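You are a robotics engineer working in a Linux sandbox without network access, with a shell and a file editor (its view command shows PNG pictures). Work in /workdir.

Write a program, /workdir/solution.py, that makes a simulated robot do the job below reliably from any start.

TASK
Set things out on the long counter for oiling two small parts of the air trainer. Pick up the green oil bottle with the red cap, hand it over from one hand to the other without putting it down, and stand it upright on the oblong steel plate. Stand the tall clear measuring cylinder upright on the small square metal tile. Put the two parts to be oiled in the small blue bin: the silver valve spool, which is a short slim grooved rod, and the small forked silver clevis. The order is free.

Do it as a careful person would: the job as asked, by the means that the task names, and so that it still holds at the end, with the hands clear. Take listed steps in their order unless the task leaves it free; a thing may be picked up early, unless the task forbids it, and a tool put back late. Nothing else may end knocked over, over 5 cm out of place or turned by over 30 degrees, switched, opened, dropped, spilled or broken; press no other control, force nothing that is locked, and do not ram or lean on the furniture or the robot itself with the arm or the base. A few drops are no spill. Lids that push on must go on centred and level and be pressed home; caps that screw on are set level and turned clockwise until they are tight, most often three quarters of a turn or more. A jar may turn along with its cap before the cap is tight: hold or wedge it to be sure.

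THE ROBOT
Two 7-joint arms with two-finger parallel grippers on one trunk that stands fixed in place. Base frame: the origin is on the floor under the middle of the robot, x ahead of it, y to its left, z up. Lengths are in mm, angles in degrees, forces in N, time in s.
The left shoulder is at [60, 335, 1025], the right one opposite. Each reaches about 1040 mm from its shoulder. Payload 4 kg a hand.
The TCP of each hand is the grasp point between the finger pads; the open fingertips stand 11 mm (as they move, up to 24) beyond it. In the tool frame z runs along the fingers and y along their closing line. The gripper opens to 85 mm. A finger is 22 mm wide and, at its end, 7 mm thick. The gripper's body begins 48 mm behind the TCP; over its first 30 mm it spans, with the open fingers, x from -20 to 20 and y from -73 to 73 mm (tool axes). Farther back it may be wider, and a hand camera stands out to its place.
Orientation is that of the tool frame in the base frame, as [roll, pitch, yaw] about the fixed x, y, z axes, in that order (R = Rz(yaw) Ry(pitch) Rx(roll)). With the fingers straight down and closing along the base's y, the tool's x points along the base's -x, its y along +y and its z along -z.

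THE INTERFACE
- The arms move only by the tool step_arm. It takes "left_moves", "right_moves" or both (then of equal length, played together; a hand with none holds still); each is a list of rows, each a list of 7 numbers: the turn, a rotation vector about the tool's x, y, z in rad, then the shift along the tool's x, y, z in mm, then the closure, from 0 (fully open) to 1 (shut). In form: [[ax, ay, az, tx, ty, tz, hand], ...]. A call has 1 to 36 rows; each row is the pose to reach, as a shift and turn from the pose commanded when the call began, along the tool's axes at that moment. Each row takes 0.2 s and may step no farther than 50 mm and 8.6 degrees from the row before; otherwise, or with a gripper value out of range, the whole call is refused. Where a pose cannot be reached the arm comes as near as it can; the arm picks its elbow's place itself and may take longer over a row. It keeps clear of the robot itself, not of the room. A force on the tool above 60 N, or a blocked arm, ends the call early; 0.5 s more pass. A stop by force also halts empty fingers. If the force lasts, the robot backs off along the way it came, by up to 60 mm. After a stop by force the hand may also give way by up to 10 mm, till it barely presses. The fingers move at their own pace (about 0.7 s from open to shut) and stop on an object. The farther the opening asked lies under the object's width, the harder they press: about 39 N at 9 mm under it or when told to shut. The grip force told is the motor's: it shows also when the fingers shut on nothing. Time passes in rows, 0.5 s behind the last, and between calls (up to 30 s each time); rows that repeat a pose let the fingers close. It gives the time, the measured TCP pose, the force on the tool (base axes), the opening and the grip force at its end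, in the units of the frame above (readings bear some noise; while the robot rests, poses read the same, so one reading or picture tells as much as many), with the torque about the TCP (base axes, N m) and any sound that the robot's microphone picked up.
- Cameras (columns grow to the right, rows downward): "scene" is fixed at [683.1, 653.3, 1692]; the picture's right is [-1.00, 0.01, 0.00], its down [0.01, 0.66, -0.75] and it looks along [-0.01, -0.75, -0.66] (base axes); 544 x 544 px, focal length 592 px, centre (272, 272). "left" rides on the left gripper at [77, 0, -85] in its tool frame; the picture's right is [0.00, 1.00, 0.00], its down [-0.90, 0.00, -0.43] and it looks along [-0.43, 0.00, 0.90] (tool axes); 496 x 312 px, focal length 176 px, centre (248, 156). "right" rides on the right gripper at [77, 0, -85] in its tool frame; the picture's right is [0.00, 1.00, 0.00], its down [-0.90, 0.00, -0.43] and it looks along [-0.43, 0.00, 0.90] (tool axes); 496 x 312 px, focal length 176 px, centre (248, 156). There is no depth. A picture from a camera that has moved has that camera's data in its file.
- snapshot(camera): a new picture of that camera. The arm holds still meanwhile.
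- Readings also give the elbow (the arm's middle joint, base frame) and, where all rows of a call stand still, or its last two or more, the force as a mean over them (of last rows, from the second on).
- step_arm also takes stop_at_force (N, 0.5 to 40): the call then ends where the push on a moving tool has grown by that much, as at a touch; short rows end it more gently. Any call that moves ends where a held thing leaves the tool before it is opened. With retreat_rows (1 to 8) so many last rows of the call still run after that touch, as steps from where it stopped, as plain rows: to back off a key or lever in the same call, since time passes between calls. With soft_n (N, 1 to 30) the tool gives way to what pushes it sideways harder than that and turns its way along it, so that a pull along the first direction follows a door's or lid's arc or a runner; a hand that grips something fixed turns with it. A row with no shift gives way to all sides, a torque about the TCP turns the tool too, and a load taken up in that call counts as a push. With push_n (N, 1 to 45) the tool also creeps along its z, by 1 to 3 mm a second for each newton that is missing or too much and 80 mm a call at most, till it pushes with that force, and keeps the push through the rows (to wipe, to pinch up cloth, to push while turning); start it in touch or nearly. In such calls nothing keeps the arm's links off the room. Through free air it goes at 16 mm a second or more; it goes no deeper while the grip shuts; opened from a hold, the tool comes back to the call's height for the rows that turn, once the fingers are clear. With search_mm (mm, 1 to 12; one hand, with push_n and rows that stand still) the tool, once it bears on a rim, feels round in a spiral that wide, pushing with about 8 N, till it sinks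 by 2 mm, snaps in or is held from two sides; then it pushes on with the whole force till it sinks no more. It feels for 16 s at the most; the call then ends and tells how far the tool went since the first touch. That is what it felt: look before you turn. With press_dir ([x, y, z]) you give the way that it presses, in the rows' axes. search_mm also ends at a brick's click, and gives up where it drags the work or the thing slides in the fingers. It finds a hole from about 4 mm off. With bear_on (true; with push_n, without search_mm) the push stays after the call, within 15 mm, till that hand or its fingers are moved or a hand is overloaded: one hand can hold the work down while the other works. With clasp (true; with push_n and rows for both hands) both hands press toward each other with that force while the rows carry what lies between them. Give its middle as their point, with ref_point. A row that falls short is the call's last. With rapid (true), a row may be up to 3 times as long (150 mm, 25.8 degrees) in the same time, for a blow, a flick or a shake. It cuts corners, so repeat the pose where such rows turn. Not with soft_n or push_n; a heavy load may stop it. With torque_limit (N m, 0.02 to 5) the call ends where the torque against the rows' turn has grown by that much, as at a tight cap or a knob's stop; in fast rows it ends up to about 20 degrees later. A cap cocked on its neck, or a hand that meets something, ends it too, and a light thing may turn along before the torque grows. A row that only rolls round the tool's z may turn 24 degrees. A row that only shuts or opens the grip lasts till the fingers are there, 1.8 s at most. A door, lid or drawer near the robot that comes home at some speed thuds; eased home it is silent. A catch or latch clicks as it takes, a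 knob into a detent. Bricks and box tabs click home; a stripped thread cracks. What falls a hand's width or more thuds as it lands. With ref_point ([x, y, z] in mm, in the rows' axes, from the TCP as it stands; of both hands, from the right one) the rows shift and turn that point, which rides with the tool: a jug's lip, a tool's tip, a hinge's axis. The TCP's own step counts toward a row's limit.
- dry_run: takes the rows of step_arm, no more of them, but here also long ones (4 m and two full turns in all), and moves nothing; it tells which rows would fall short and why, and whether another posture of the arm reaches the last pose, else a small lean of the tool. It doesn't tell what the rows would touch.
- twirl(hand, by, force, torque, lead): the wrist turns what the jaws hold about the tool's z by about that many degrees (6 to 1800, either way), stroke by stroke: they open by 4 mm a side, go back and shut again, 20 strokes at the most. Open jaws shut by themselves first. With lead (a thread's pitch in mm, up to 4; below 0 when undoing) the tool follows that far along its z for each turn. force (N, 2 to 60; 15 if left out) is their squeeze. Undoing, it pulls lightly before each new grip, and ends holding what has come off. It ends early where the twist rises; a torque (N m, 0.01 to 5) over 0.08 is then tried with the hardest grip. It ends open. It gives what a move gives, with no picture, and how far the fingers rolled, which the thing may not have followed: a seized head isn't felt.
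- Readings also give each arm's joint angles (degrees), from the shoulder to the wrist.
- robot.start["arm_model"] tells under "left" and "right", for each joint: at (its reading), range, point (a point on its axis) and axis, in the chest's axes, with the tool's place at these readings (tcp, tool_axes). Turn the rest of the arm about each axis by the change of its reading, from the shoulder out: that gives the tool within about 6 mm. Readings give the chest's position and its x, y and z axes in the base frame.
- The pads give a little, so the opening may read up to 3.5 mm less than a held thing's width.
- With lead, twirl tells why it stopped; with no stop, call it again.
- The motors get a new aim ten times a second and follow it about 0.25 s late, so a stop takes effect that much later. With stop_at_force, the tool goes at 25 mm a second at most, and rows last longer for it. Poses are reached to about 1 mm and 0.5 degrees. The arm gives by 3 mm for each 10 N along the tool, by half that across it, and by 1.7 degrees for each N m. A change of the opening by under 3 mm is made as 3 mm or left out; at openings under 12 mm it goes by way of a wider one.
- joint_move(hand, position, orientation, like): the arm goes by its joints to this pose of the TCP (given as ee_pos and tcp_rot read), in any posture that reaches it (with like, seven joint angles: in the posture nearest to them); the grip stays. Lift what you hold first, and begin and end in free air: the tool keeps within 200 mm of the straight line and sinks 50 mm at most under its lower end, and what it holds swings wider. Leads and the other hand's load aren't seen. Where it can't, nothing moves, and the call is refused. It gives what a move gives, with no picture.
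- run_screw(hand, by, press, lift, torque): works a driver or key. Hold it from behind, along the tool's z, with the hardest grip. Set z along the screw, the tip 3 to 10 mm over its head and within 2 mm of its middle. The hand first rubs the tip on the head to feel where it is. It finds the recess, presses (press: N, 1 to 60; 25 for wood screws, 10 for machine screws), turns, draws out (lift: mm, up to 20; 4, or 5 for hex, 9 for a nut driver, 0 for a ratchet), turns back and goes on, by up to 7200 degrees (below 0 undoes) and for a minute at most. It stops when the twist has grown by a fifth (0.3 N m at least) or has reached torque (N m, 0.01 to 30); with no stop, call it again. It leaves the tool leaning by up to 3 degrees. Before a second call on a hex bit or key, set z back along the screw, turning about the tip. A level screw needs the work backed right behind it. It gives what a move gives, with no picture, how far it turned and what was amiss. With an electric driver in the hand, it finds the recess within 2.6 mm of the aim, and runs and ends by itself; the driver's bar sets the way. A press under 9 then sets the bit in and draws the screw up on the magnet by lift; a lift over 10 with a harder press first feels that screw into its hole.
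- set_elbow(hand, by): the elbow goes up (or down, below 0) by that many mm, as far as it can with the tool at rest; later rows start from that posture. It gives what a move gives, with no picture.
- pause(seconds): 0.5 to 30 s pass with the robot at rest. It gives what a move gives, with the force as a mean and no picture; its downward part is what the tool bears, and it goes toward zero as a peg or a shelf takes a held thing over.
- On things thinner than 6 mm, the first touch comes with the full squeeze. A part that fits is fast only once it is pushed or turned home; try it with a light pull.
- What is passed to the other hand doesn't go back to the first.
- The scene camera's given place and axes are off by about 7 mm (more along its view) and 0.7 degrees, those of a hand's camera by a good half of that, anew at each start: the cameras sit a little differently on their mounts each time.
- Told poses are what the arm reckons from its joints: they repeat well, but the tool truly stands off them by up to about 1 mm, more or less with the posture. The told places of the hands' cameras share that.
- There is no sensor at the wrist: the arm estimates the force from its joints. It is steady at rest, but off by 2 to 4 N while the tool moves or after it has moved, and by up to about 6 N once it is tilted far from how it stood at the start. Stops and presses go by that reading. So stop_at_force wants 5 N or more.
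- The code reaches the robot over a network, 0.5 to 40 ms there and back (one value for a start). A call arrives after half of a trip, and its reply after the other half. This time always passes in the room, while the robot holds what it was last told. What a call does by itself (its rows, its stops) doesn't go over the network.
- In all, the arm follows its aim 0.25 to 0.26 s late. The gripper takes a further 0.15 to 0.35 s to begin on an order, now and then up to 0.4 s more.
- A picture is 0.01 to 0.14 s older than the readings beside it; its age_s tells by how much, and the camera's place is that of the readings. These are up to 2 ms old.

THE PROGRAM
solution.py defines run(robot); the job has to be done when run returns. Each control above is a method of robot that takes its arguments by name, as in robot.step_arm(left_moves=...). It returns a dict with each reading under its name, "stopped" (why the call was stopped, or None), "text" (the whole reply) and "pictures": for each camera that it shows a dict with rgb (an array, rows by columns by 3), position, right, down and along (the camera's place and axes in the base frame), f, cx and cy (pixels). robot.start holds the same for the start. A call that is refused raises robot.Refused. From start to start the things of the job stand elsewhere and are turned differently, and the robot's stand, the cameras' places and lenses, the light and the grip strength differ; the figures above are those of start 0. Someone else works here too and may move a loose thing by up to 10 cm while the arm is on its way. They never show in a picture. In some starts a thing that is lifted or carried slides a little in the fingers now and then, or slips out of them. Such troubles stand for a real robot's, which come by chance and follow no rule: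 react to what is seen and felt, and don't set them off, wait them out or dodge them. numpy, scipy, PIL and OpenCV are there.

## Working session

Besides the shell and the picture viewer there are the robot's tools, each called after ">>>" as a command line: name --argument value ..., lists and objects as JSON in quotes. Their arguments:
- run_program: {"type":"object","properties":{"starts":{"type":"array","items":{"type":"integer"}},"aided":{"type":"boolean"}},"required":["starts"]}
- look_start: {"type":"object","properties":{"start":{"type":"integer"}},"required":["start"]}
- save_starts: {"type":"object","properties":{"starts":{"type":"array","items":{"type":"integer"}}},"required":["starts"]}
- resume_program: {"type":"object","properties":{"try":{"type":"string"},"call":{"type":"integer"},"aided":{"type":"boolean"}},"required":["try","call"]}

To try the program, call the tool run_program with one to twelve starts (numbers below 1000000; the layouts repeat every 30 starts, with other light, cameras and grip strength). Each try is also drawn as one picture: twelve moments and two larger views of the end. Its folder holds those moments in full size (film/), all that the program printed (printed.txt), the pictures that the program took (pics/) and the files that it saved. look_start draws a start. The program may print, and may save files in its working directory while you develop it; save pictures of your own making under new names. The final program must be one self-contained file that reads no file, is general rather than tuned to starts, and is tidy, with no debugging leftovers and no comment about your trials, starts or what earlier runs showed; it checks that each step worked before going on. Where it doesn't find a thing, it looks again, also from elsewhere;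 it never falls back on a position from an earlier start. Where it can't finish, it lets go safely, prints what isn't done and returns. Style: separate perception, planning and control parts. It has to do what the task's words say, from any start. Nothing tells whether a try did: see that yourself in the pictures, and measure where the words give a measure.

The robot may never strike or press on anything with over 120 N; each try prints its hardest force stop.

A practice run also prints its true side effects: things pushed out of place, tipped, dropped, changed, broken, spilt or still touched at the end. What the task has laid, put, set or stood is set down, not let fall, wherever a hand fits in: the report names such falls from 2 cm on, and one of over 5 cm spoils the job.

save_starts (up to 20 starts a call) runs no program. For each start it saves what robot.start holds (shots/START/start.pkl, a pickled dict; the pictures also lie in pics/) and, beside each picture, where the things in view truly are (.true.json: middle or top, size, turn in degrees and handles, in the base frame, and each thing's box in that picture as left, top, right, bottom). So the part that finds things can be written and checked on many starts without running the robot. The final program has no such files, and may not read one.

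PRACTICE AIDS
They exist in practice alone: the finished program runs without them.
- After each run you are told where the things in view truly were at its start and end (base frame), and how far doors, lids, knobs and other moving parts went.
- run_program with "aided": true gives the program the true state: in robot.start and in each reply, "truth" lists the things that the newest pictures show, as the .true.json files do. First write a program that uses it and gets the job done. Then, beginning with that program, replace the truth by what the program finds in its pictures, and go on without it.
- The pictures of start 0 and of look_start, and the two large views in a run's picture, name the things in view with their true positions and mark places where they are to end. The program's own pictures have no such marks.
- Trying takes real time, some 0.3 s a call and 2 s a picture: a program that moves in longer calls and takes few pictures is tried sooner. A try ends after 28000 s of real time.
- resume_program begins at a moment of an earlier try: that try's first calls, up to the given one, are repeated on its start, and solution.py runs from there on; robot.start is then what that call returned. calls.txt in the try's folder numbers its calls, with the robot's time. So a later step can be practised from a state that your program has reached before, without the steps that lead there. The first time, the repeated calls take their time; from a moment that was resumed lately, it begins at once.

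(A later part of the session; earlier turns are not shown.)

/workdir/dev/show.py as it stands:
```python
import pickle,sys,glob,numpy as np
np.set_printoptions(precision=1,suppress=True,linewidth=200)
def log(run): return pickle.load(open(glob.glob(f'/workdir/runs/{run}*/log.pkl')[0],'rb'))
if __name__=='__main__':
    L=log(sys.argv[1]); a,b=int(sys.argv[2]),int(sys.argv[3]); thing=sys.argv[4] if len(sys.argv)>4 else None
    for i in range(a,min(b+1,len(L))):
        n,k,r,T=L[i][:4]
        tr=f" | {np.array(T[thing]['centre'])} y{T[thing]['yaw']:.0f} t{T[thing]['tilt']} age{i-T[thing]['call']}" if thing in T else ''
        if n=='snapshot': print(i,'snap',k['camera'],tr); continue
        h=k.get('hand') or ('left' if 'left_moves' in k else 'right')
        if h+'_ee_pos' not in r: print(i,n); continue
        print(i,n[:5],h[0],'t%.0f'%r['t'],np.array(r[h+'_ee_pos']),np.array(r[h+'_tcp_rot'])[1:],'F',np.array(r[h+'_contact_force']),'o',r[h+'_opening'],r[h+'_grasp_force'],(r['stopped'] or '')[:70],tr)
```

```bash
cd /workdir/dev; ls; ls ../runs | tail -20; cat looks.py; wc -l parts/*
```

```text
_sol.py
a_tilt.py
a_tilt2.py
a_tilt3.py
a_tilt5.py
a_tilt6.py
base.py
binlog.py
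build.py
corr.py
crops.py
cross.py
data.py
e1.py
e2.py
e3.py
e4.py
e5.py
e6.py
ed.py
final_v1.py
final_v2.py
final_v3.py
final_v4.py
final_v5.py
gaps.py
grips.py
handovers.png
handovers.py
heights.py
held_data.py
inhand.pkl
inhand_pic.py
jumps.py
k2.py
kin.py
kin2.py
lint.py
looks.py
losses.py
m0.png
m1.png
mk253.py
mk257.py
mk_hands.py
mk_surveys.py
montage.py
ortho.py
p_held.py
p_part.py
p_tilt.py
parts
parts_ctx6
parts_ctx7
parts_ctx9
parts_v3
parts_v4
parts_v5
plainrun.py
probe.py
resume.py
resume228.py
resume241.py
resume257.py
rim.py
show.py
sketch.py
slack.py
slides.py
slides2.py
state.py
strip.png
strip.py
t19.py
t_115.py
t_219.py
t_228.py
t_253.py
t_257.py
t_257b.py
t_backdrop.py
t_bin.py
t_bin2.py
t_cal.py
t_cues.py
t_end.py
t_find.py
t_follow.py
t_gate.py
t_ghost.py
t_green.py
t_hand.py
t_hands.py
t_hands2.py
t_hands3.py
t_hands4.py
t_inhand.py
t_inhand2.py
t_inhand3.py
t_moves.py
t_part.py
t_plan.py
t_profile.py
t_quick.py
t_rank.py
t_replay.py
t_replay2.py
t_steps.py
t_surv.py
t_surv2.py
t_surv3.py
t_tight.py
t_tilt.py
t_tilt2.py
t_tilt3.py
t_tilt4.py
t_tilt5.py
t_tilt6.py
t_track.py
t_track2.py
t_v.py
t_why.py
tcps.py
thing_pic.py
tilts.pkl
tilts.py
tilts2.py
truth.py
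w253.pkl
w257.pkl
053_start253
053_start257
054_start101
054_start115
054_start146
054_start241
054_start257
055_start257
056_start600
056_start601
056_start602
056_start603
056_start604
056_start605
056_start606
056_start607
056_start608
056_start609
056_start610
056_start611
"""replay of logged looks"""
import show,pickle,glob,numpy as np
from scipy.spatial.transform import Rotation as R
class Run:
    def __init__(s,S,run):
        s.S=S; s.name=run; s.dir=glob.glob(f'/workdir/runs/{run}')[0]; s.L=pickle.load(open(s.dir+'/log.pkl','rb')); s.looks=pickle.load(open(s.dir+'/looks.pkl','rb'))
        st=s.L[0][2]; s.arms={h:S.Arm(st['arm_model'][h],np.array(st['chest position'])) for h in S.HANDS}; s.mounts=s.looks[0]['mounts'] if s.looks else {}
    def reading(s,call):
        while 'left_ee_pos' not in s.L[call][2]: call-=1
        return s.L[call][2]
    def joints(s,call,h): return np.array(s.reading(call)[h+'_joint angles'])
    def tool(s,call,h):
        r=s.reading(call); return np.array(r[h+'_ee_pos']),R.from_euler('xyz',r[h+'_tcp_rot'],degrees=True).as_matrix()
    def balls(s,call,h,load=None): return np.vstack(s.arms[h].balls(s.joints(call,h),min(85,s.reading(call)[h+'_opening']),load))
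    def view(s,call):
        n,k,r,T=s.L[call]; v=s.S.View(k['camera'],r['pictures'][k['camera']],np.vstack([s.balls(call,h) for h in s.S.HANDS])); v.remount(s.mounts.get(k['camera'],np.zeros(6))); return v
    def views(s,look): return [s.view(c) for c in range(look['call']-3,look['call'])]
    def look_at(s,call): return [l for l in s.looks if l['call']-1<=call][-1]
    def things(s,look,key='before'): return {n:s.S.Thing(*t) for n,t in look[key].items()}
    def held(s,look,key='held'): return {h:s.S.Grip(*g) for h,g in look[key].items()}
    def truth(s,call,age=3):
        S=s.S; return {n:S.Thing(n,np.array(t['centre'],float),S.UP if n in S.PROFILES and t['tilt']<60 else S.level(float(t['yaw']))) for n,t in s.L[call][3].items() if call-t['call']<age}
   183 parts/00_head.py
   308 parts/10_perception.py
   194 parts/15_search.py
   154 parts/17_world.py
   883 parts/20_planning.py
   489 parts/30_control.py
    73 parts/90_truth.py
     6 parts/91_survey.py
    13 parts/92_lean.py
  2303 total
```

```bash
cd /workdir/dev; cat parts/17_world.py
```

```text
# --------------------------------------------------------------------------
# Perception: keeping track of the things
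# --------------------------------------------------------------------------

MOVED_AT_MOST = 135.0
WELL_SHOWN = 50.0
CLOSE_BY = 350.0
LEAST_SLIDE = 10.0
MOST_SWING = 30.0
LEAST_PUSH = 6.0
SLIGHT_SHIFT = 3.5
BYSTANDERS = ("supply", "valve")


def clearly_better(new, old):
    """Whether a fit beats another; the farther off it is, the better it has to match."""
    distance = min(length(new.thing.centre - old.thing.centre), 90)
    return new.score > (1.1 + distance / 100) * max(old.score, 0) + 0.02


def swung_fit(matcher, vessel, tcp, closing_line, shifts):
    """The best fit of a vessel that has slid between the pads and swung about their closing line."""
    offsets = vessel.centre - tcp + grid(np.arange(-88.0, 17, 4), np.arange(-12, 13, 3)).reshape(-1, 2) @ shifts[:2]
    turns = turn_about(closing_line, np.arange(-MOST_SWING, MOST_SWING + 1, 2))
    centres = tcp + np.concatenate([offsets @ turn.T for turn in turns])
    axes = np.repeat(turns @ vessel.axis, len(offsets), 0)
    scores, fits = matcher.rate(centres, axes, matcher.coarse)[0], []
    for _ in range(CANDIDATES):
        i = scores.argmax()
        fits.append(matcher.refine(centres[i], axes[i], shifts, closing_line))
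        scores[length(centres - centres[i]) + vessel.size.max() / 2 * length(axes - axes[i]) < 10] = 0
    return max(fits, key=lambda fit: fit.weight)


def seen_in_hand(vessel, tcp, closing_line, views, things):
    """A held vessel as the views show it: it may have slid down between the pads, or come to lean."""
    def slid(fit):
        return (vessel.centre - fit.thing.centre) @ vessel.axis > LEAST_SLIDE

    clear = vessel.name == "cylinder"
    views = [view.without_outlines(things.values()) if clear else view.up_to(vessel) for view in views]
    matcher = Matcher(vessel, views, {}, "hand")
    shifts = np.array([vessel.axis, np.cross(vessel.axis, closing_line), closing_line / 2])
    fits = [matcher.refine(vessel.centre - slide * vessel.axis, vessel.axis, shifts, vessel.axis)
            for slide in range(0, 91, 6)]
    swung = swung_fit(matcher, vessel, tcp, closing_line, shifts)
    if swung.sure and swung.shown > 3 * WELL_SHOWN and swung.score > 1.35 * max(fit.score for fit in fits):
        return swung.thing
    fit = max(fits, key=lambda fit: fit.score / (1.15 if slid(fit) else 1))
    return fit.thing if slid(fit) and fit.score > 0.6 * SURE[vessel.name] else vessel


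class World:
    """What the pictures have shown of the things and of the cameras; the backdrop is the start's scene view."""

    def __init__(self, backdrop):
        self.backdrop = backdrop
        self.mounts = {}
        self.things = {}
        self.first_places = {}
        self.gone = {}
        self.refuted = []

    def view(self, camera, picture, balls):
        view = View(camera, picture, balls)
        view.remount(self.mounts.get(camera, np.zeros(6)))
        return view

    def credible(self, fit):
        """Whether a fit is sure, and not at a place where a close look has shown nothing."""
        return fit.sure and not any(ghost.name == fit.thing.name and length(ghost.centre - fit.thing.centre) < 15
                                    for ghost in self.refuted)

    def best_real(self, fits):
        return max(fits, key=lambda fit: (self.credible(fit), fit.weight), default=Fit())

    def find(self, names, views, choosy):
        """Searches the whole counter for things; if choosy, doubtful fits wait for more views.

        The first views also tell how the cameras are mounted.
        """
        self.mounts = self.mounts or calibrate(views)
        self.backdrop.remount(self.mounts["scene"])
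        for name in names:
            others = {other: thing for other, thing in self.things.items() if other != name}
            fit = Fit()
            for guess in postures(name):
                if fit.weight < 1.2 * SURE[name]:
                    fit = self.best_real([*search(guess, views, others), *filter(None, [fit])])
            doubtful = name in PARTS and not (self.credible(fit) and fit.weight > 0.7 * SURE[name])
            if fit.sure and not (choosy and doubtful):
                self.things[name] = fit.thing
                self.first_places.setdefault(name, fit.thing.centre)

    def fit_at_start(self, thing, views, others):
        """A pose's fit in the backdrop, if that has it in view and the scene camera has the main say now."""
        scene, *hands = views
        then, now, by_hands = (Matcher(thing, some, others, support_of(thing, self.things)).fit(thing)
                               for some in ([self.backdrop.masked_like(scene)], [scene], hands))
        return then if by_hands.shown < now.shown < 1.4 * then.shown else Fit()

    def screened(self, thing, views, others):
        """Whether a thing was just as hard to see when it stood there at the start: something may hide it."""
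        unmoved = length(thing.centre - self.first_places[thing.name]) < 2 * LEAST_PUSH
        then = unmoved and self.fit_at_start(thing, views, others)
        return bool(then) and not then.sure

    def look_alike(self, fit, views, others):
        """Whether a fit's pose matched about as well at the start, so that nothing has come there."""
        return self.fit_at_start(fit.thing, views, others).score > 0.75 * fit.score

    def follow(self, name, views, loads):
        """Keeps a thing where it was, unless the views show it better close by or plainly elsewhere."""
        thing, others = self.things[name], {**self.things, **loads}
        matcher = Matcher(thing, views, others, support_of(thing, self.things))
        old, new = matcher.fit(thing), matcher.refine(thing.centre, thing.axis)
        occupied = matcher.occupied(thing)
        traces = new.score > 0.5 * SURE[name] or occupied or matcher.outlined(thing)
        self.gone[name] = old.shown > WELL_SHOWN and not traces and not self.screened(thing, views, others)
        close = matcher.shown_within(CLOSE_BY, new.thing) > 3 * WELL_SHOWN
        sharper = close and clearly_better(new, old) and name not in ("bin", *BYSTANDERS)
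        shifted = old.score < 0.7 * new.score and length(new.thing.centre - thing.centre) > LEAST_PUSH
        pushed = name == "bin" and shifted and new.weight > SURE[name]
        if new.sure and (sharper or pushed):
            self.things[name] = new.thing
        faint = new.score < (0.5 if occupied and not close else 1.3) * SURE[name]
        if old.shown > WELL_SHOWN and (faint or pushed):
            fits = search(thing, views, others, MOVED_AT_MOST)
            found = self.best_real(fit for fit in fits if fit.thing.foot < thing.foot + 1)
            needed = 2.0 if occupied else 0.75 if self.gone[name] else 1.1
            plain = (found.weight if name == "bin" else found.score) > needed * SURE[name]
            if plain and clearly_better(found, new) and not self.look_alike(found, views, others):
                self.things[name], self.gone[name] = found.thing, False

    def update(self, views, loads, heeded):
        """Follows all things; tells whether the heeded one has shifted at all, or another more than slightly."""
        before = dict(self.things)
        for name in SIZES:
            if name in self.things:
                self.follow(name, views, loads)
        return any(length(self.things[name].centre - thing.centre) > SLIGHT_SHIFT * (name != heeded)
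                   for name, thing in before.items())

    def forget(self, name):
        if name in self.things:
            self.refuted.append(self.things.pop(name))

    def confirm(self, name):
        """Forgets a thing if the last look has shown its place without it; tells whether it is still known."""
        if self.gone.get(name):
            self.forget(name)
        return name in self.things
```

```bash
cd /workdir/dev; cat ../runs/056_start602/printed.txt | cut -c1-220 | head -120
```

```text
  NOT FOUND plate
35 bottle r 8 aside
  call 88 release bottle true tilt 0 pitch 32
93 bottle l 8 
  call 148 WRONG cylinder [ 6.5 -0.1  0. ] tilt 0
  call 182 moved plate [  16.2 -126.4    0. ]
  call 182 WRONG plate [  16.1 -126.6    0. ] tilt 0
Trying again: the right hand has no free way for the bottle.
Trying again: the right hand has no free way for the bottle.
Planning anew: the right hand has no free way for the bottle.
  call 200 moved plate [ 8.8 -5.5  0. ]
  call 200 WRONG plate [  23.5 -131.8    0. ] tilt 0
  call 200 release bottle true tilt 1 pitch 22
  call 205 moved plate [-24.8  28.1   0. ]
  call 205 WRONG plate [  -1.2 -103.6    0. ] tilt 0
  call 205 WRONG bottle [ 13.  -13.3  -5. ] tilt 12
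  find WRONG bottle [-5.9  7.6 -5. ]
227 cylinder r 23 
  call 232 WRONG bottle [-5.9  7.6 -5. ] tilt 12
  call 255 moved bottle [ 3.6 -9.   0. ]
  call 255 LEANS cylinder pitch 32.0 -> 31.2 true tilt 1
  call 265 release cylinder true tilt 1 pitch 31
270 clevis l 21 
338 spool l -3 
  find WRONG bottle [-5.5  7.1 -5. ]
  find WRONG bottle [-5.6  7.1 -5. ]
Not done: the bottle isn't known to be set out on or in the plate.
calls 448 looks 80 cpu 247
```

```bash
cd /workdir/dev; cat parts/10_perception.py parts/15_search.py
```

```text
# --------------------------------------------------------------------------
# Perception: pictures and the cameras' true places
# --------------------------------------------------------------------------

CAMERAS = ("scene", *HANDS)
MOUNT_SPREAD = np.array([(7, 7, 12, 0.7, 0.7, 0.7)] + [(4, 4, 4, 0.4, 0.4, 0.4)] * 2)
OPPONENT_COLOURS = np.float32([(1, 1, 1), (1.5, 0, -1.5), (-0.75, 1.5, -0.75)]) / 3
MAP_STEP = 2.0
PATCH = 22


def blur(image, sigma):
    return cv2.GaussianBlur(image, (0, 0), sigma)


def inside(mask):
    """The pixels that lie well within a mask."""
    return cv2.erode(np.uint8(mask), np.ones((13, 13), np.uint8)) > 0


def sample(image, columns, rows):
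    """The image's values at tables of pixels; zero outside it."""
    return cv2.remap(image, np.float32(columns), np.float32(rows), cv2.INTER_LINEAR)


class View:
    """A picture with its camera and the robot's balls at that time."""

    def __init__(self, camera, picture, balls):
        self.camera = camera
        self.rgb = np.float32(picture["rgb"])
        self.f = float(picture["f"])
        self.middle = np.float32([picture["cx"], picture["cy"]]) - 0.5
        self.told = np.array(picture["position"]), np.array([picture[k] for k in ("right", "down", "along")]).T
        self.position, self.axes = self.told
        self.balls = balls
        self.edge_maps = {}

    def remount(self, error):
        """Corrects the told place by a shift and a turn in the camera's own axes."""
        position, axes = self.told
        self.position = position + axes @ error[:3]
        self.axes = axes @ Rotation.from_rotvec(np.radians(error[3:])).as_matrix()
        vars(self).pop("free", None)

    def pixels(self, x, y, z):
        """Columns and rows of points in the camera's axes; those behind it fall outside the picture."""
        scale = self.f / np.maximum(z, 1e-3)
        return np.clip(x * scale + self.middle[0], -5000, 5000), np.clip(y * scale + self.middle[1], -5000, 5000)

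    def project(self, points):
        """Columns, rows and depths of points in the base frame."""
        x, y, z = np.moveaxis((points - self.position) @ self.axes, -1, 0)
        return *self.pixels(x, y, z), z

    def on_counter(self, columns, rows):
        rays = np.stack([columns - self.middle[0], rows - self.middle[1], 0 * rows + self.f], -1) @ self.axes.T
        return self.position + rays * (COUNTER - self.position[2]) / rays[..., 2:]

    def cover(self, groups):
        """The pixels that lie within or just round the hull of any group of points."""
        mask = np.zeros(self.rgb.shape[:2], np.uint8)
        for points in groups:
            columns, rows, depth = self.project(points)
            if (depth > 2).sum() > 2:
                corners = np.int32(np.stack([columns, rows], -1)[depth > 2].round())
                cv2.fillConvexPoly(mask, cv2.convexHull(corners), 1)
        return cv2.dilate(mask, cv2.getStructuringElement(cv2.MORPH_ELLIPSE, (7, 7))) > 0

    def clear_of(self, balls):
        """The pixels that no ball covers."""
        rays = balls[:, :3] - self.position
        side = unit(np.cross(rays, self.axes[:, 0] + 1e-3))
        rings = level(np.arange(0, 360, 30))[:, :2] @ np.stack([side, np.cross(unit(rays), side)], 1)
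        rings = balls[:, None, :3] + 1.05 * balls[:, None, 3:] * rings
        ahead = (self.project(rings)[2].min(1) > 2) & (length(rays) > 1.5 * balls[:, 3])
        return np.pad(~self.cover(rings[ahead])[2:-2, 2:-2], 2)

    @cached_property
    def free(self):
        """The pixels that the robot leaves free."""
        return self.clear_of(self.balls)

    def up_to(self, vessel):
        """This view for an opaque vessel: what is behind it doesn't hide it; what is too near the lens is black."""
        view = copy(self)
        distances = length((self.balls[:, :3] - self.position)[:, :2]) - self.balls[:, 3]
        view.free = self.clear_of(self.balls[distances < length((vessel.centre - self.position)[:2]) + 10])
        if self.camera in HANDS:
            view.free &= inside(blur(self.rgb, 2).max(-1) > 8)
        return view

    def masked_like(self, other):
        """This view without the pixels that the robot covers in another of the same camera."""
        view = copy(self)
        view.free = self.free & other.free
        return view

    def without_outlines(self, things):
        """This view without the pixels along the outlines of things."""
        view = copy(self)
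        for thing in things:
            hull = self.cover([outline_points(thing, self)])
            view.free = view.free & (inside(hull) | ~hull)
        return view

    @cached_property
    def grey(self):
        return np.log(self.rgb.mean(-1) + 8)

    @cached_property
    def tints(self):
        """For red, green and blue, how plainly each pixel has that colour."""
        image = np.log(blur(self.rgb, 0.7) + 12)
        pale = self.free & (np.ptp(image, axis=-1) < 0.35)
        image -= np.median(image[pale], 0) if pale.any() else 0
        others = np.stack([np.roll(image, shift, -1) for shift in (1, 2)])
        lead = image - 0.75 * others.max(0) - 0.25 * others.min(0)
        return np.clip((lead - 0.1) / 0.15, 0, 1)

    def edges(self, scale):
        """Each pixel's edge as a vector of twice its angle, and how busy it is there from 0 to 1."""
        if scale not in self.edge_maps:
            image = np.log(self.rgb + 20) @ OPPONENT_COLOURS.T
            dy, dx = np.gradient(blur(image, 0.6 * scale) - blur(image, 3.5 * scale), axis=(0, 1))
            some = self.free[::3, ::3] | (self.free.mean() < 0.01)
            noise = np.median((dx * dx + dy * dy)[::3, ::3][some], 0)
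            gain = 1 / (noise + 0.2 * noise[0] + 1e-8)
            energy, plus, cross = (dx * dx + dy * dy) @ gain, (dx * dx - dy * dy) @ gain, 2 * dx * dy @ gain
            usual = np.median(energy[::3, ::3][some]) + 1e-6
            around = 0.4 * energy + 0.8 * blur(energy, 1.5 * scale) + 1.5 * usual
            near = blur(energy, 0.8 * scale)
            self.edge_maps[scale] = np.dstack([plus / around, cross / around]), near / (near + 12 * usual)
        return self.edge_maps[scale]


def grain_map(view, places):
    """The counter's fine grain at a grid of places, and where the view shows it."""
    *pixels, depth = view.project(places)
    grey = sample(view.grey, *pixels)
    shown = (sample(np.float32(view.free), *pixels) > 0.99) & (depth < 3.2 * view.f)
    grain = blur(grey, 0.9) - blur(grey, 3.0)
    usual = np.median(abs(grain[shown])) if shown.any() else 1.0
    return grain * shown * (blur(grain * grain, 2.0) < (4 * usual) ** 2), shown


def grain_matches(first, second, places, reach):
    """Pairs of places at which two maps show the same patch of grain."""
    both = cv2.blur(np.float32(first[1] & second[1]), (2 * PATCH, 2 * PATCH))
    padded, edge = np.pad(second[0], reach), PATCH + 2 * reach
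    for i, j in product(*(range(PATCH + 4, count - PATCH, PATCH + 12) for count in both.shape)):
        if both[i, j] < 0.85:
            continue
        fits = cv2.matchTemplate(padded[i - PATCH:i + edge, j - PATCH:j + edge],
                                 first[0][i - PATCH:i + PATCH, j - PATCH:j + PATCH], cv2.TM_CCORR_NORMED)
        u, v = np.unravel_index(fits.argmax(), fits.shape)
        if fits[u, v] > 0.35 and 0 < min(u, v) and max(u, v) < 2 * reach:
            lines = fits[u - 1:u + 2, v], fits[u, v - 1:v + 2]
            du, dv = ((c - a) / (4 * b - 2 * a - 2 * c + 1e-9) for a, b, c in lines)
            yield places[i, j], places[i, j] + MAP_STEP * np.array([u + du - reach, v + dv - reach, 0])


def calibrate(views):
    """The errors of the cameras' mounts that make all views agree about the counter's grain."""
    places = grid(*(np.arange(*span, MAP_STEP) for span in WORK_AREA), [COUNTER])[:, :, 0]

    def remount(scaled):
        errors = dict(zip(CAMERAS, scaled.reshape(-1, 6) * MOUNT_SPREAD))
        for view in views:
            view.remount(errors[view.camera])
        return errors

    def misfit(scaled):
        remount(scaled)
        return np.concatenate([scaled] + [(a.on_counter(*p) - b.on_counter(*q)).ravel() for a, p, b, q in pairs])

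    scaled = np.zeros(MOUNT_SPREAD.size)
    for reach, tolerance in ((55, 15.0), (10, 3.0), (4, 1.0)):
        remount(scaled)
        pairs = []
        for (a, first), (b, second) in combinations([(view, grain_map(view, places)) for view in views], 2):
            found = np.array(list(grain_matches(first, second, places, reach)))
            if len(found):
                pairs.append((a, a.project(found[:, 0])[:2], b, b.project(found[:, 1])[:2]))
        scaled = least_squares(misfit, scaled, loss="cauchy", f_scale=tolerance).x
    return remount(scaled)


# --------------------------------------------------------------------------
# Perception: the things' outlines
# --------------------------------------------------------------------------

HALO = 14.0


def halo_round(long, wide):
    """Points a little way off a rectangle."""
    ring = level(np.arange(0, 360, 22.5))
    return (ring / abs(ring).max(-1, keepdims=True) * (long / 2, wide / 2, 0) + HALO * ring).T


def square(half):
    corners = half * np.array([(1, 1), (-1, 1), (-1, -1), (1, -1)])
    return list(zip(corners, np.roll(corners, 1, 0)))


class Block:
    """The edges of a box that lies level, with more lines (from, to) on its top."""

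    faces_the_eye = False

    def __init__(self, size, spacing, lines=()):
        half = np.array(size) / 2
        edges = [(np.array([*a, half[2]]), np.array([*b, half[2]]), UP, UP) for a, b in lines]
        for (i, j, k), s, t in product(((0, 1, 2), (1, 2, 0), (2, 0, 1)), (-1, 1), (-1, 1)):
            along, first, second = np.eye(3)[[i, j, k]] * np.array([[1], [s], [t]])
            if size[i] > 15:
                edges.append((half * (first + second - along), half * (first + second + along), first, second))
        marks = []
        for a, b, first, second in edges:
            count = max(2, round(length(b - a) / spacing))
            marks += [(a + (b - a) * (n + 0.5) / count, (b - a) / count, first, second) for n in range(count)]
        self.points, self.steps, *self.faces = np.float32(marks).transpose(1, 2, 0)
        self.core = (grid(np.linspace(-0.7, 0.7, 4), (-0.6, 0.6), [0.6]).reshape(-1, 3) * half).T
        self.halo = halo_round(*np.maximum(size[:2], size[2]))

    def outline(self, eyes):
        """For eyes in the shape's axes: points on its edges, their steps along them, and which are seen."""
        first, second = (eyes @ face > (self.points * face).sum(0) for face in self.faces)
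        return self.points, self.steps, first | second


class Round:
    """The edges of a turned shape: sides (height, radius, height, radius), rings (height, radius, facing).

    Its core are places (height, offset from the axis) that lie well within its outline.
    """

    faces_the_eye = True

    def __init__(self, height, spacing, sides, rings, core):
        marks = []
        for (h0, r0, h1, r1), side in product(sides, (-1, 1)):
            count = max(2, round(np.hypot(h1 - h0, r1 - r0) / spacing))
            marks += [(h0 + (h1 - h0) * share - height / 2, r0 + (r1 - r0) * share,
                       (h1 - h0) / count, (r1 - r0) / count, side) for share in (np.arange(count) + 0.5) / count]
        self.sides = np.float32(marks).T
        marks = []
        for h, r, facing in rings:
            count = max(12, round(2 * np.pi * r / spacing))
            marks += [(h - height / 2, r, 2 * np.pi * (n + 0.5) / count, 2 * np.pi * r / count, facing)
                      for n in range(count)]
        self.rings = np.float32(marks).T
        self.core = np.array([(h - height / 2, offset, 0) for h, offset in core]).T
        self.halo = halo_round(height, 2 * rings[0][1])

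    def outline(self, eyes):
        """For eyes in the shape's axes: points on its edges, their steps along them, and which are seen."""
        rise, distance = eyes[:, :1], eyes[:, 2:] + 1e-3
        h, r, dh, dr, side = self.sides
        c = np.clip((r + dr / dh * (rise - h)) / distance, -1, 1)
        s = side * np.sqrt(1 - c * c)
        sides = h, r * s, r * c, dh, dr * s, dr * c, abs(c) < 1
        h, r, angle, step, facing = self.rings
        c, s = np.cos(angle), np.sin(angle)
        rings = h, r * s, r * c, 0 * h, step * c, -step * s, (distance * c > r) | (facing * (rise - h) > 0)
        marks = np.concatenate([np.stack(np.broadcast_arrays(*part), 1) for part in (sides, rings)], 2)
        return marks[:, :3], marks[:, 3:6], marks[:, 6] > 0


SHAPES = {
    "bottle": Round(170, 10, [(3, 34, 136, 34), (136, 34, 152, 15.5), (153, 14.3, 169, 14.3)],
                    [(2, 33.7, -1), (45, 34.4, 0), (92, 34.4, 0), (136, 34, 1), (153, 14.3, 0), (169.5, 13.4, 1)],
                    [*product((12, 30, 146, 163), (-9, 9)), *product((102, 118, 134), (-27, -12, 12, 27))]),
    "cylinder": Round(170, 7, [(3, 22.8, 170, 24.8)], [(1.5, 23, 1), (170.3, 24.7, 1)],
                      product(range(25, 150, 20), [0])),
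    "spool": Round(70, 4, [(0, 8, 17, 8), (17, 4.5, 28, 4.5), (28, 8, 42, 8), (42, 4.5, 53, 4.5), (53, 8, 70, 8)],
                   [(0, 8, -1), (17, 8, 1), (28, 8, -1), (42, 8, 1), (53, 8, -1), (70, 8, 1)],
                   product(range(4, 70, 9), [0])),
    "clevis": Block((50, 20, 20), 5, [((-4, -5.5), (25, -5.5)), ((-4, 5.5), (25, 5.5)), ((-4, -5.5), (-4, 5.5))]),
    "plate": Block((140, 70, 12), 12),
    "tile": Block((62, 62, 9), 6),
    "bin": Block((117, 117, 50), 16, square(BIN_INSIDE)),
    "supply": Block((122, 76, 75), 14),
    "valve": Block((52, 36, 36), 9),
}
CLEVIS_ON_END = Block((20, 20, 50), 5, [((-10, -5.5), (10, -5.5)), ((-10, 5.5), (10, 5.5))])
TINTS = {"valve": [0], "bottle": [0, 1], "bin": [2]}
PERIODS = {"bottle": 360, "cylinder": 360, "clevis": 360, "tile": 90, "bin": 90}


def shape_of(thing):
    return CLEVIS_ON_END if thing.on_end else SHAPES[thing.name]


def frames_of(shape, centres, axes, view):
    """A shape's axes (as columns) at each pose; a round one turns its z toward the camera."""
    across = unit(np.cross(view.position - centres if shape.faces_the_eye else UP, axes))
    return np.stack([axes, across, np.cross(axes, across)], -1)


def outline_points(thing, view):
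    shape = shape_of(thing)
    frame = frames_of(shape, thing.centre, thing.axis, view)
    points = shape.outline(((view.position - thing.centre) @ frame)[None])[0]
    return thing.centre + (frame @ points.reshape(3, -1)).T


# --------------------------------------------------------------------------
# Perception: finding things
# --------------------------------------------------------------------------

SHORT_OUTLINE = 60.0
CANDIDATES = 8
BATCH = 600
SHORTLISTS = dict.fromkeys(SIZES, 1500) | dict.fromkeys(("supply", "plate", "tile"), 9000)
SURE = {"bottle": 0.28, "bin": 0.3, "valve": 0.2, "supply": 0.3, "plate": 0.35, "tile": 0.28,
        "spool": 0.15, "clevis": 0.3, "cylinder": 0.17}


@dataclass
class Fit:
    """A pose of a thing, how well it matches, and how many pixels of its outline are in view."""

    thing: Thing = None
    score: float = 0.0
    shown: float = 0.0

    def __bool__(self):
        return self.thing is not None

    @property
    def sure(self):
        return bool(self) and self.score > SURE[self.thing.name]

    @property
    def weight(self):
        """The score, marked down where few pixels speak for it."""
        return self.score * self.shown / (self.shown + 5 * SHORT_OUTLINE)


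def open_to_view(view, support):
    """The pixels that can tell of a part on a support: the bin's mouth, or all but a block's own sides and edges."""
    half = np.full(2, 0.95 * BIN_INSIDE) if support.name == "bin" else support.size[:2] / 2
    corners = grid(*np.outer(half, (-1, 1)), [support.size[2] / 2]).reshape(-1, 3)
    top = view.cover([support.centre + corners @ turn_about(UP, -support.yaw)])
    return top if support.name == "bin" else inside(top) | ~view.cover([outline_points(support, view)])


class Matcher:
    """Rates poses of one thing on a support by how well its outline and its colour show in some views."""

    def __init__(self, guess, views, things, support):
        self.guess, self.shape, self.views, self.support = guess, shape_of(guess), views, support
        self.name = name = guess.name
        self.fine, self.coarse = [], []
        hiding = [thing for other, thing in things.items()
                  if other not in (name, support) and not (other == "cylinder" and name == "tile")]
        for view in views:
            free = np.float32(view.free & ~view.cover(outline_points(thing, view) for thing in hiding))
            if name in PARTS and support in things:
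                free *= open_to_view(view, things[support])
            fault = 1 - view.tints[..., TINTS[name]].max(-1) if name in TINTS else view.tints.max(-1)
            pixels_per_mm = view.f / length(guess.centre - view.position)
            scale = 1 if pixels_per_mm < 0.75 else 2 if pixels_per_mm < 1.6 else 4
            for maps, (edges, stir) in ((self.fine, view.edges(max(scale // 2, 1))), (self.coarse, view.edges(scale))):
                maps.append([np.dstack([edges * free[..., None], free]), np.dstack([fault * free, stir * free, free])])
            self.coarse[-1][0] = blur(self.coarse[-1][0], 1.3 * scale)

    def evidence(self, view, edges, looks, centres, axes):
        """For each pose: edges found on the outline, its length in view, and the looks within and round it."""
        frames = frames_of(self.shape, centres, axes, view)
        turn, shift = np.float32(view.axes.T @ frames), np.float32((centres - view.position) @ view.axes)[..., None]
        points, steps, seen = self.shape.outline(-(shift * turn).sum(1))
        x, y, z = (turn @ points + shift).transpose(1, 0, 2)
        dx, dy, dz = (turn @ steps).transpose(1, 0, 2)
        z = np.maximum(z, 1e-3)
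        dx, dy = (dx - x * dz / z) * view.f / z, (dy - y * dz / z) * view.f / z
        plus, cross, free = sample(edges, *view.pixels(x, y, z)).transpose(2, 0, 1)
        squared = dx * dx + dy * dy + 1e-9
        weight = seen * np.minimum(np.sqrt(squared), 8)
        found = (weight * (plus * (dy * dy - dx * dx) - 2 * cross * dx * dy) / squared).sum(1)
        shown = (weight * free).sum(1)
        trust = np.clip((shown / (weight.sum(1) + 1e-9) - 0.2) / 0.5, 0, 1)
        within, around = (sample(looks, *view.pixels(*(turn @ np.float32(marks) + shift).transpose(1, 0, 2))).sum(1)
                          for marks in (self.shape.core, self.shape.halo))
        return trust[:, None] * np.column_stack([found, shown, within, around])

    def cues(self, centres, axes, maps):
        """For each pose: the share of its outline that shows, its length, wrong colour, stir within and round it."""
        sums = np.zeros((len(centres), 8))
        for view, (edges, looks) in zip(self.views, maps):
            *pixels, depth = view.project(centres)
            reach = view.middle + 0.4 * max(SIZES[self.name]) * view.f / np.maximum(depth, 1)[:, None]
            rows = np.flatnonzero((abs(np.transpose(pixels) - view.middle) < reach).all(-1) & (depth > 1))
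            for i in range(0, len(rows), BATCH):
                batch = rows[i:i + BATCH]
                sums[batch] += self.evidence(view, edges, looks, centres[batch], axes[batch])
        found, shown, fault, within, inner, _, around, outer = sums.T
        fault = (fault + 0.5 * (self.name in TINTS)) / (inner + 0.5)
        within, around = (within + 0.1) / (inner + 0.5), (around + 0.1) / (outer + 0.5)
        return found / (shown + SHORT_OUTLINE), shown, fault, within, around

    def rate(self, centres, axes, maps):
        """Each pose's score, and the length of its outline that is in view."""
        scores, shown, fault, within, around = self.cues(centres, axes, maps)
        if self.support == "bin":
            return scores * (1 - fault ** 2) * np.clip(2 * within, 0, 1.3), shown
        if self.name in PARTS:
            return scores * (1 - around) * np.clip(2 * (within - around) + 0.3, 0.1, 2), shown
        if self.name in ("plate", "tile", "cylinder") and self.support != "hand":
            scores *= 1 - within
        return scores * (1 - fault ** 2), shown

    def fit(self, thing):
        scores, shown = self.rate(thing.centre[None], thing.axis[None], self.fine)
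        return Fit(thing, scores[0], shown[0])

    def shown_within(self, distance, thing):
        """The length of a thing's outline in the views that were taken from within a distance."""
        return sum(self.evidence(view, *maps, thing.centre[None], thing.axis[None])[0, 1]
                   for view, maps in zip(self.views, self.fine) if length(view.position - thing.centre) < distance)

    def occupied(self, thing):
        """Whether a small part's place is as busy as it is with the part there, even if its outline is faint."""
        return self.name in PARTS and self.cues(thing.centre[None], thing.axis[None], self.fine)[3][0] > 0.5

    def outlined(self, thing):
        """Whether a thing's outline shows plainly, however it looks within."""
        return self.cues(thing.centre[None], thing.axis[None], self.fine)[0][0] > 0.35

    def refine(self, centre, axis, shifts=np.eye(3)[:2], hinge=UP):
        """Climbs to the best pose nearby, shifting along some directions and turning about a hinge."""
        turn = np.degrees(5.0 / max(SIZES[self.name])) * (axis @ hinge < 0.9)
        moves = np.array(list(product(*[(0, -1, 1)] * len(shifts), (0, -1, 1) if turn else (0,))))
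        for maps, step in ((self.coarse, 1), (self.fine, 0.4), (self.fine, 0.15)):
            for _ in range(5):
                centres = centre + 2.5 * step * moves[:, :-1] @ shifts
                axes = turn_about(hinge, turn * step * moves[:, -1]) @ axis
                scores, shown = self.rate(centres, axes, maps)
                best = scores.argmax()
                centre, axis = centres[best], axes[best]
                if best == 0:
                    break
        return Fit(replace(self.guess, centre=centre, axis=axis), scores[best], shown[best])

    def busiest(self, places):
        """The places round which most edges of the right colour lie."""
        total = 0
        for view, (_, looks) in zip(self.views, self.coarse):
            *pixels, depth = view.project(np.resize(places, (len(places) // 1000 + 1, 1000, 3)))
            spread = np.clip(0.3 * max(SIZES[self.name]) * view.f / max(np.median(depth), 300), 1, 15)
            fault, stir, free = looks.transpose(2, 0, 1)
            total += sample(blur(np.dstack([stir * (1 - fault), free]), spread), *pixels).reshape(-1, 2)
        return places[np.argsort(-(total[:, 0] / (total[:, 1] + 0.3))[:len(places)])[:SHORTLISTS[self.name]]]

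    def search(self, places):
        """The best fits with the thing's middle near any of the places."""
        axes = UP[None]
        if not self.guess.standing:
            axes = level(np.arange(0, PERIODS.get(self.name, 180), np.degrees(13.0 / max(SIZES[self.name]))))
            places = self.busiest(places) if len(places) > SHORTLISTS[self.name] else places
        scores = self.rate(np.repeat(places, len(axes), 0), np.tile(axes, (len(places), 1)), self.coarse)[0]
        scores = scores.reshape(len(places), -1)
        fits = []
        while len(fits) < CANDIDATES and scores.max() > 0.01:
            i, j = np.unravel_index(scores.argmax(), scores.shape)
            fits.append(self.refine(places[i], axes[j]))
            scores[length(places - places[i]) < 12] = 0
        return fits


def postures(name):
    """A thing as it usually rests, and then as it may have landed after a fall."""
    flat = Thing(name, np.zeros(3), level(0.0))
    if name in PROFILES:
        return [replace(flat, axis=UP), flat]
    return [flat, replace(flat, on_end=True)] if name == "clevis" else [flat]


def search(guess, views, things, reach=np.inf):
    """Fits of a thing in the posture of a guess, at all free places of the counter and of what it may rest on."""
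    name, size = guess.name, guess.size
    step = 4.0 if max(size) < 100 or name == "cylinder" else 6.0
    area = grid(*(np.arange(*span, step) for span in WORK_AREA), [COUNTER]).reshape(-1, 3)
    if "supply" in things:
        area = area[(area[:, 0] < TRAINER_FRONT + 40) | (area[:, 1] < trainer_side(things))]
    area = area[length((area - guess.centre)[:, :2]) < reach]
    gaps = {other: thing.gap_to(area) for other, thing in things.items()
            if other != name and (thing.foot < COUNTER + 2 or (thing.standing and name in PARTS))}
    fits = []
    for support in ("counter", *(other for other in SUPPORTS.get(name, ()) if other in gaps and not guess.lying)):
        allowed = np.ones(len(area), bool)
        for other, gap in gaps.items():
            allowed &= gap < 0 if other == support else gap > 0.3 * min(size[:2])
        if allowed.any():
            places = area[allowed]
            places[:, 2] = (things[support].seat if support in things else COUNTER) + size[2] / 2
            fits += Matcher(replace(guess, centre=places.mean(0)), views, things, support).search(places)
    return fits
```

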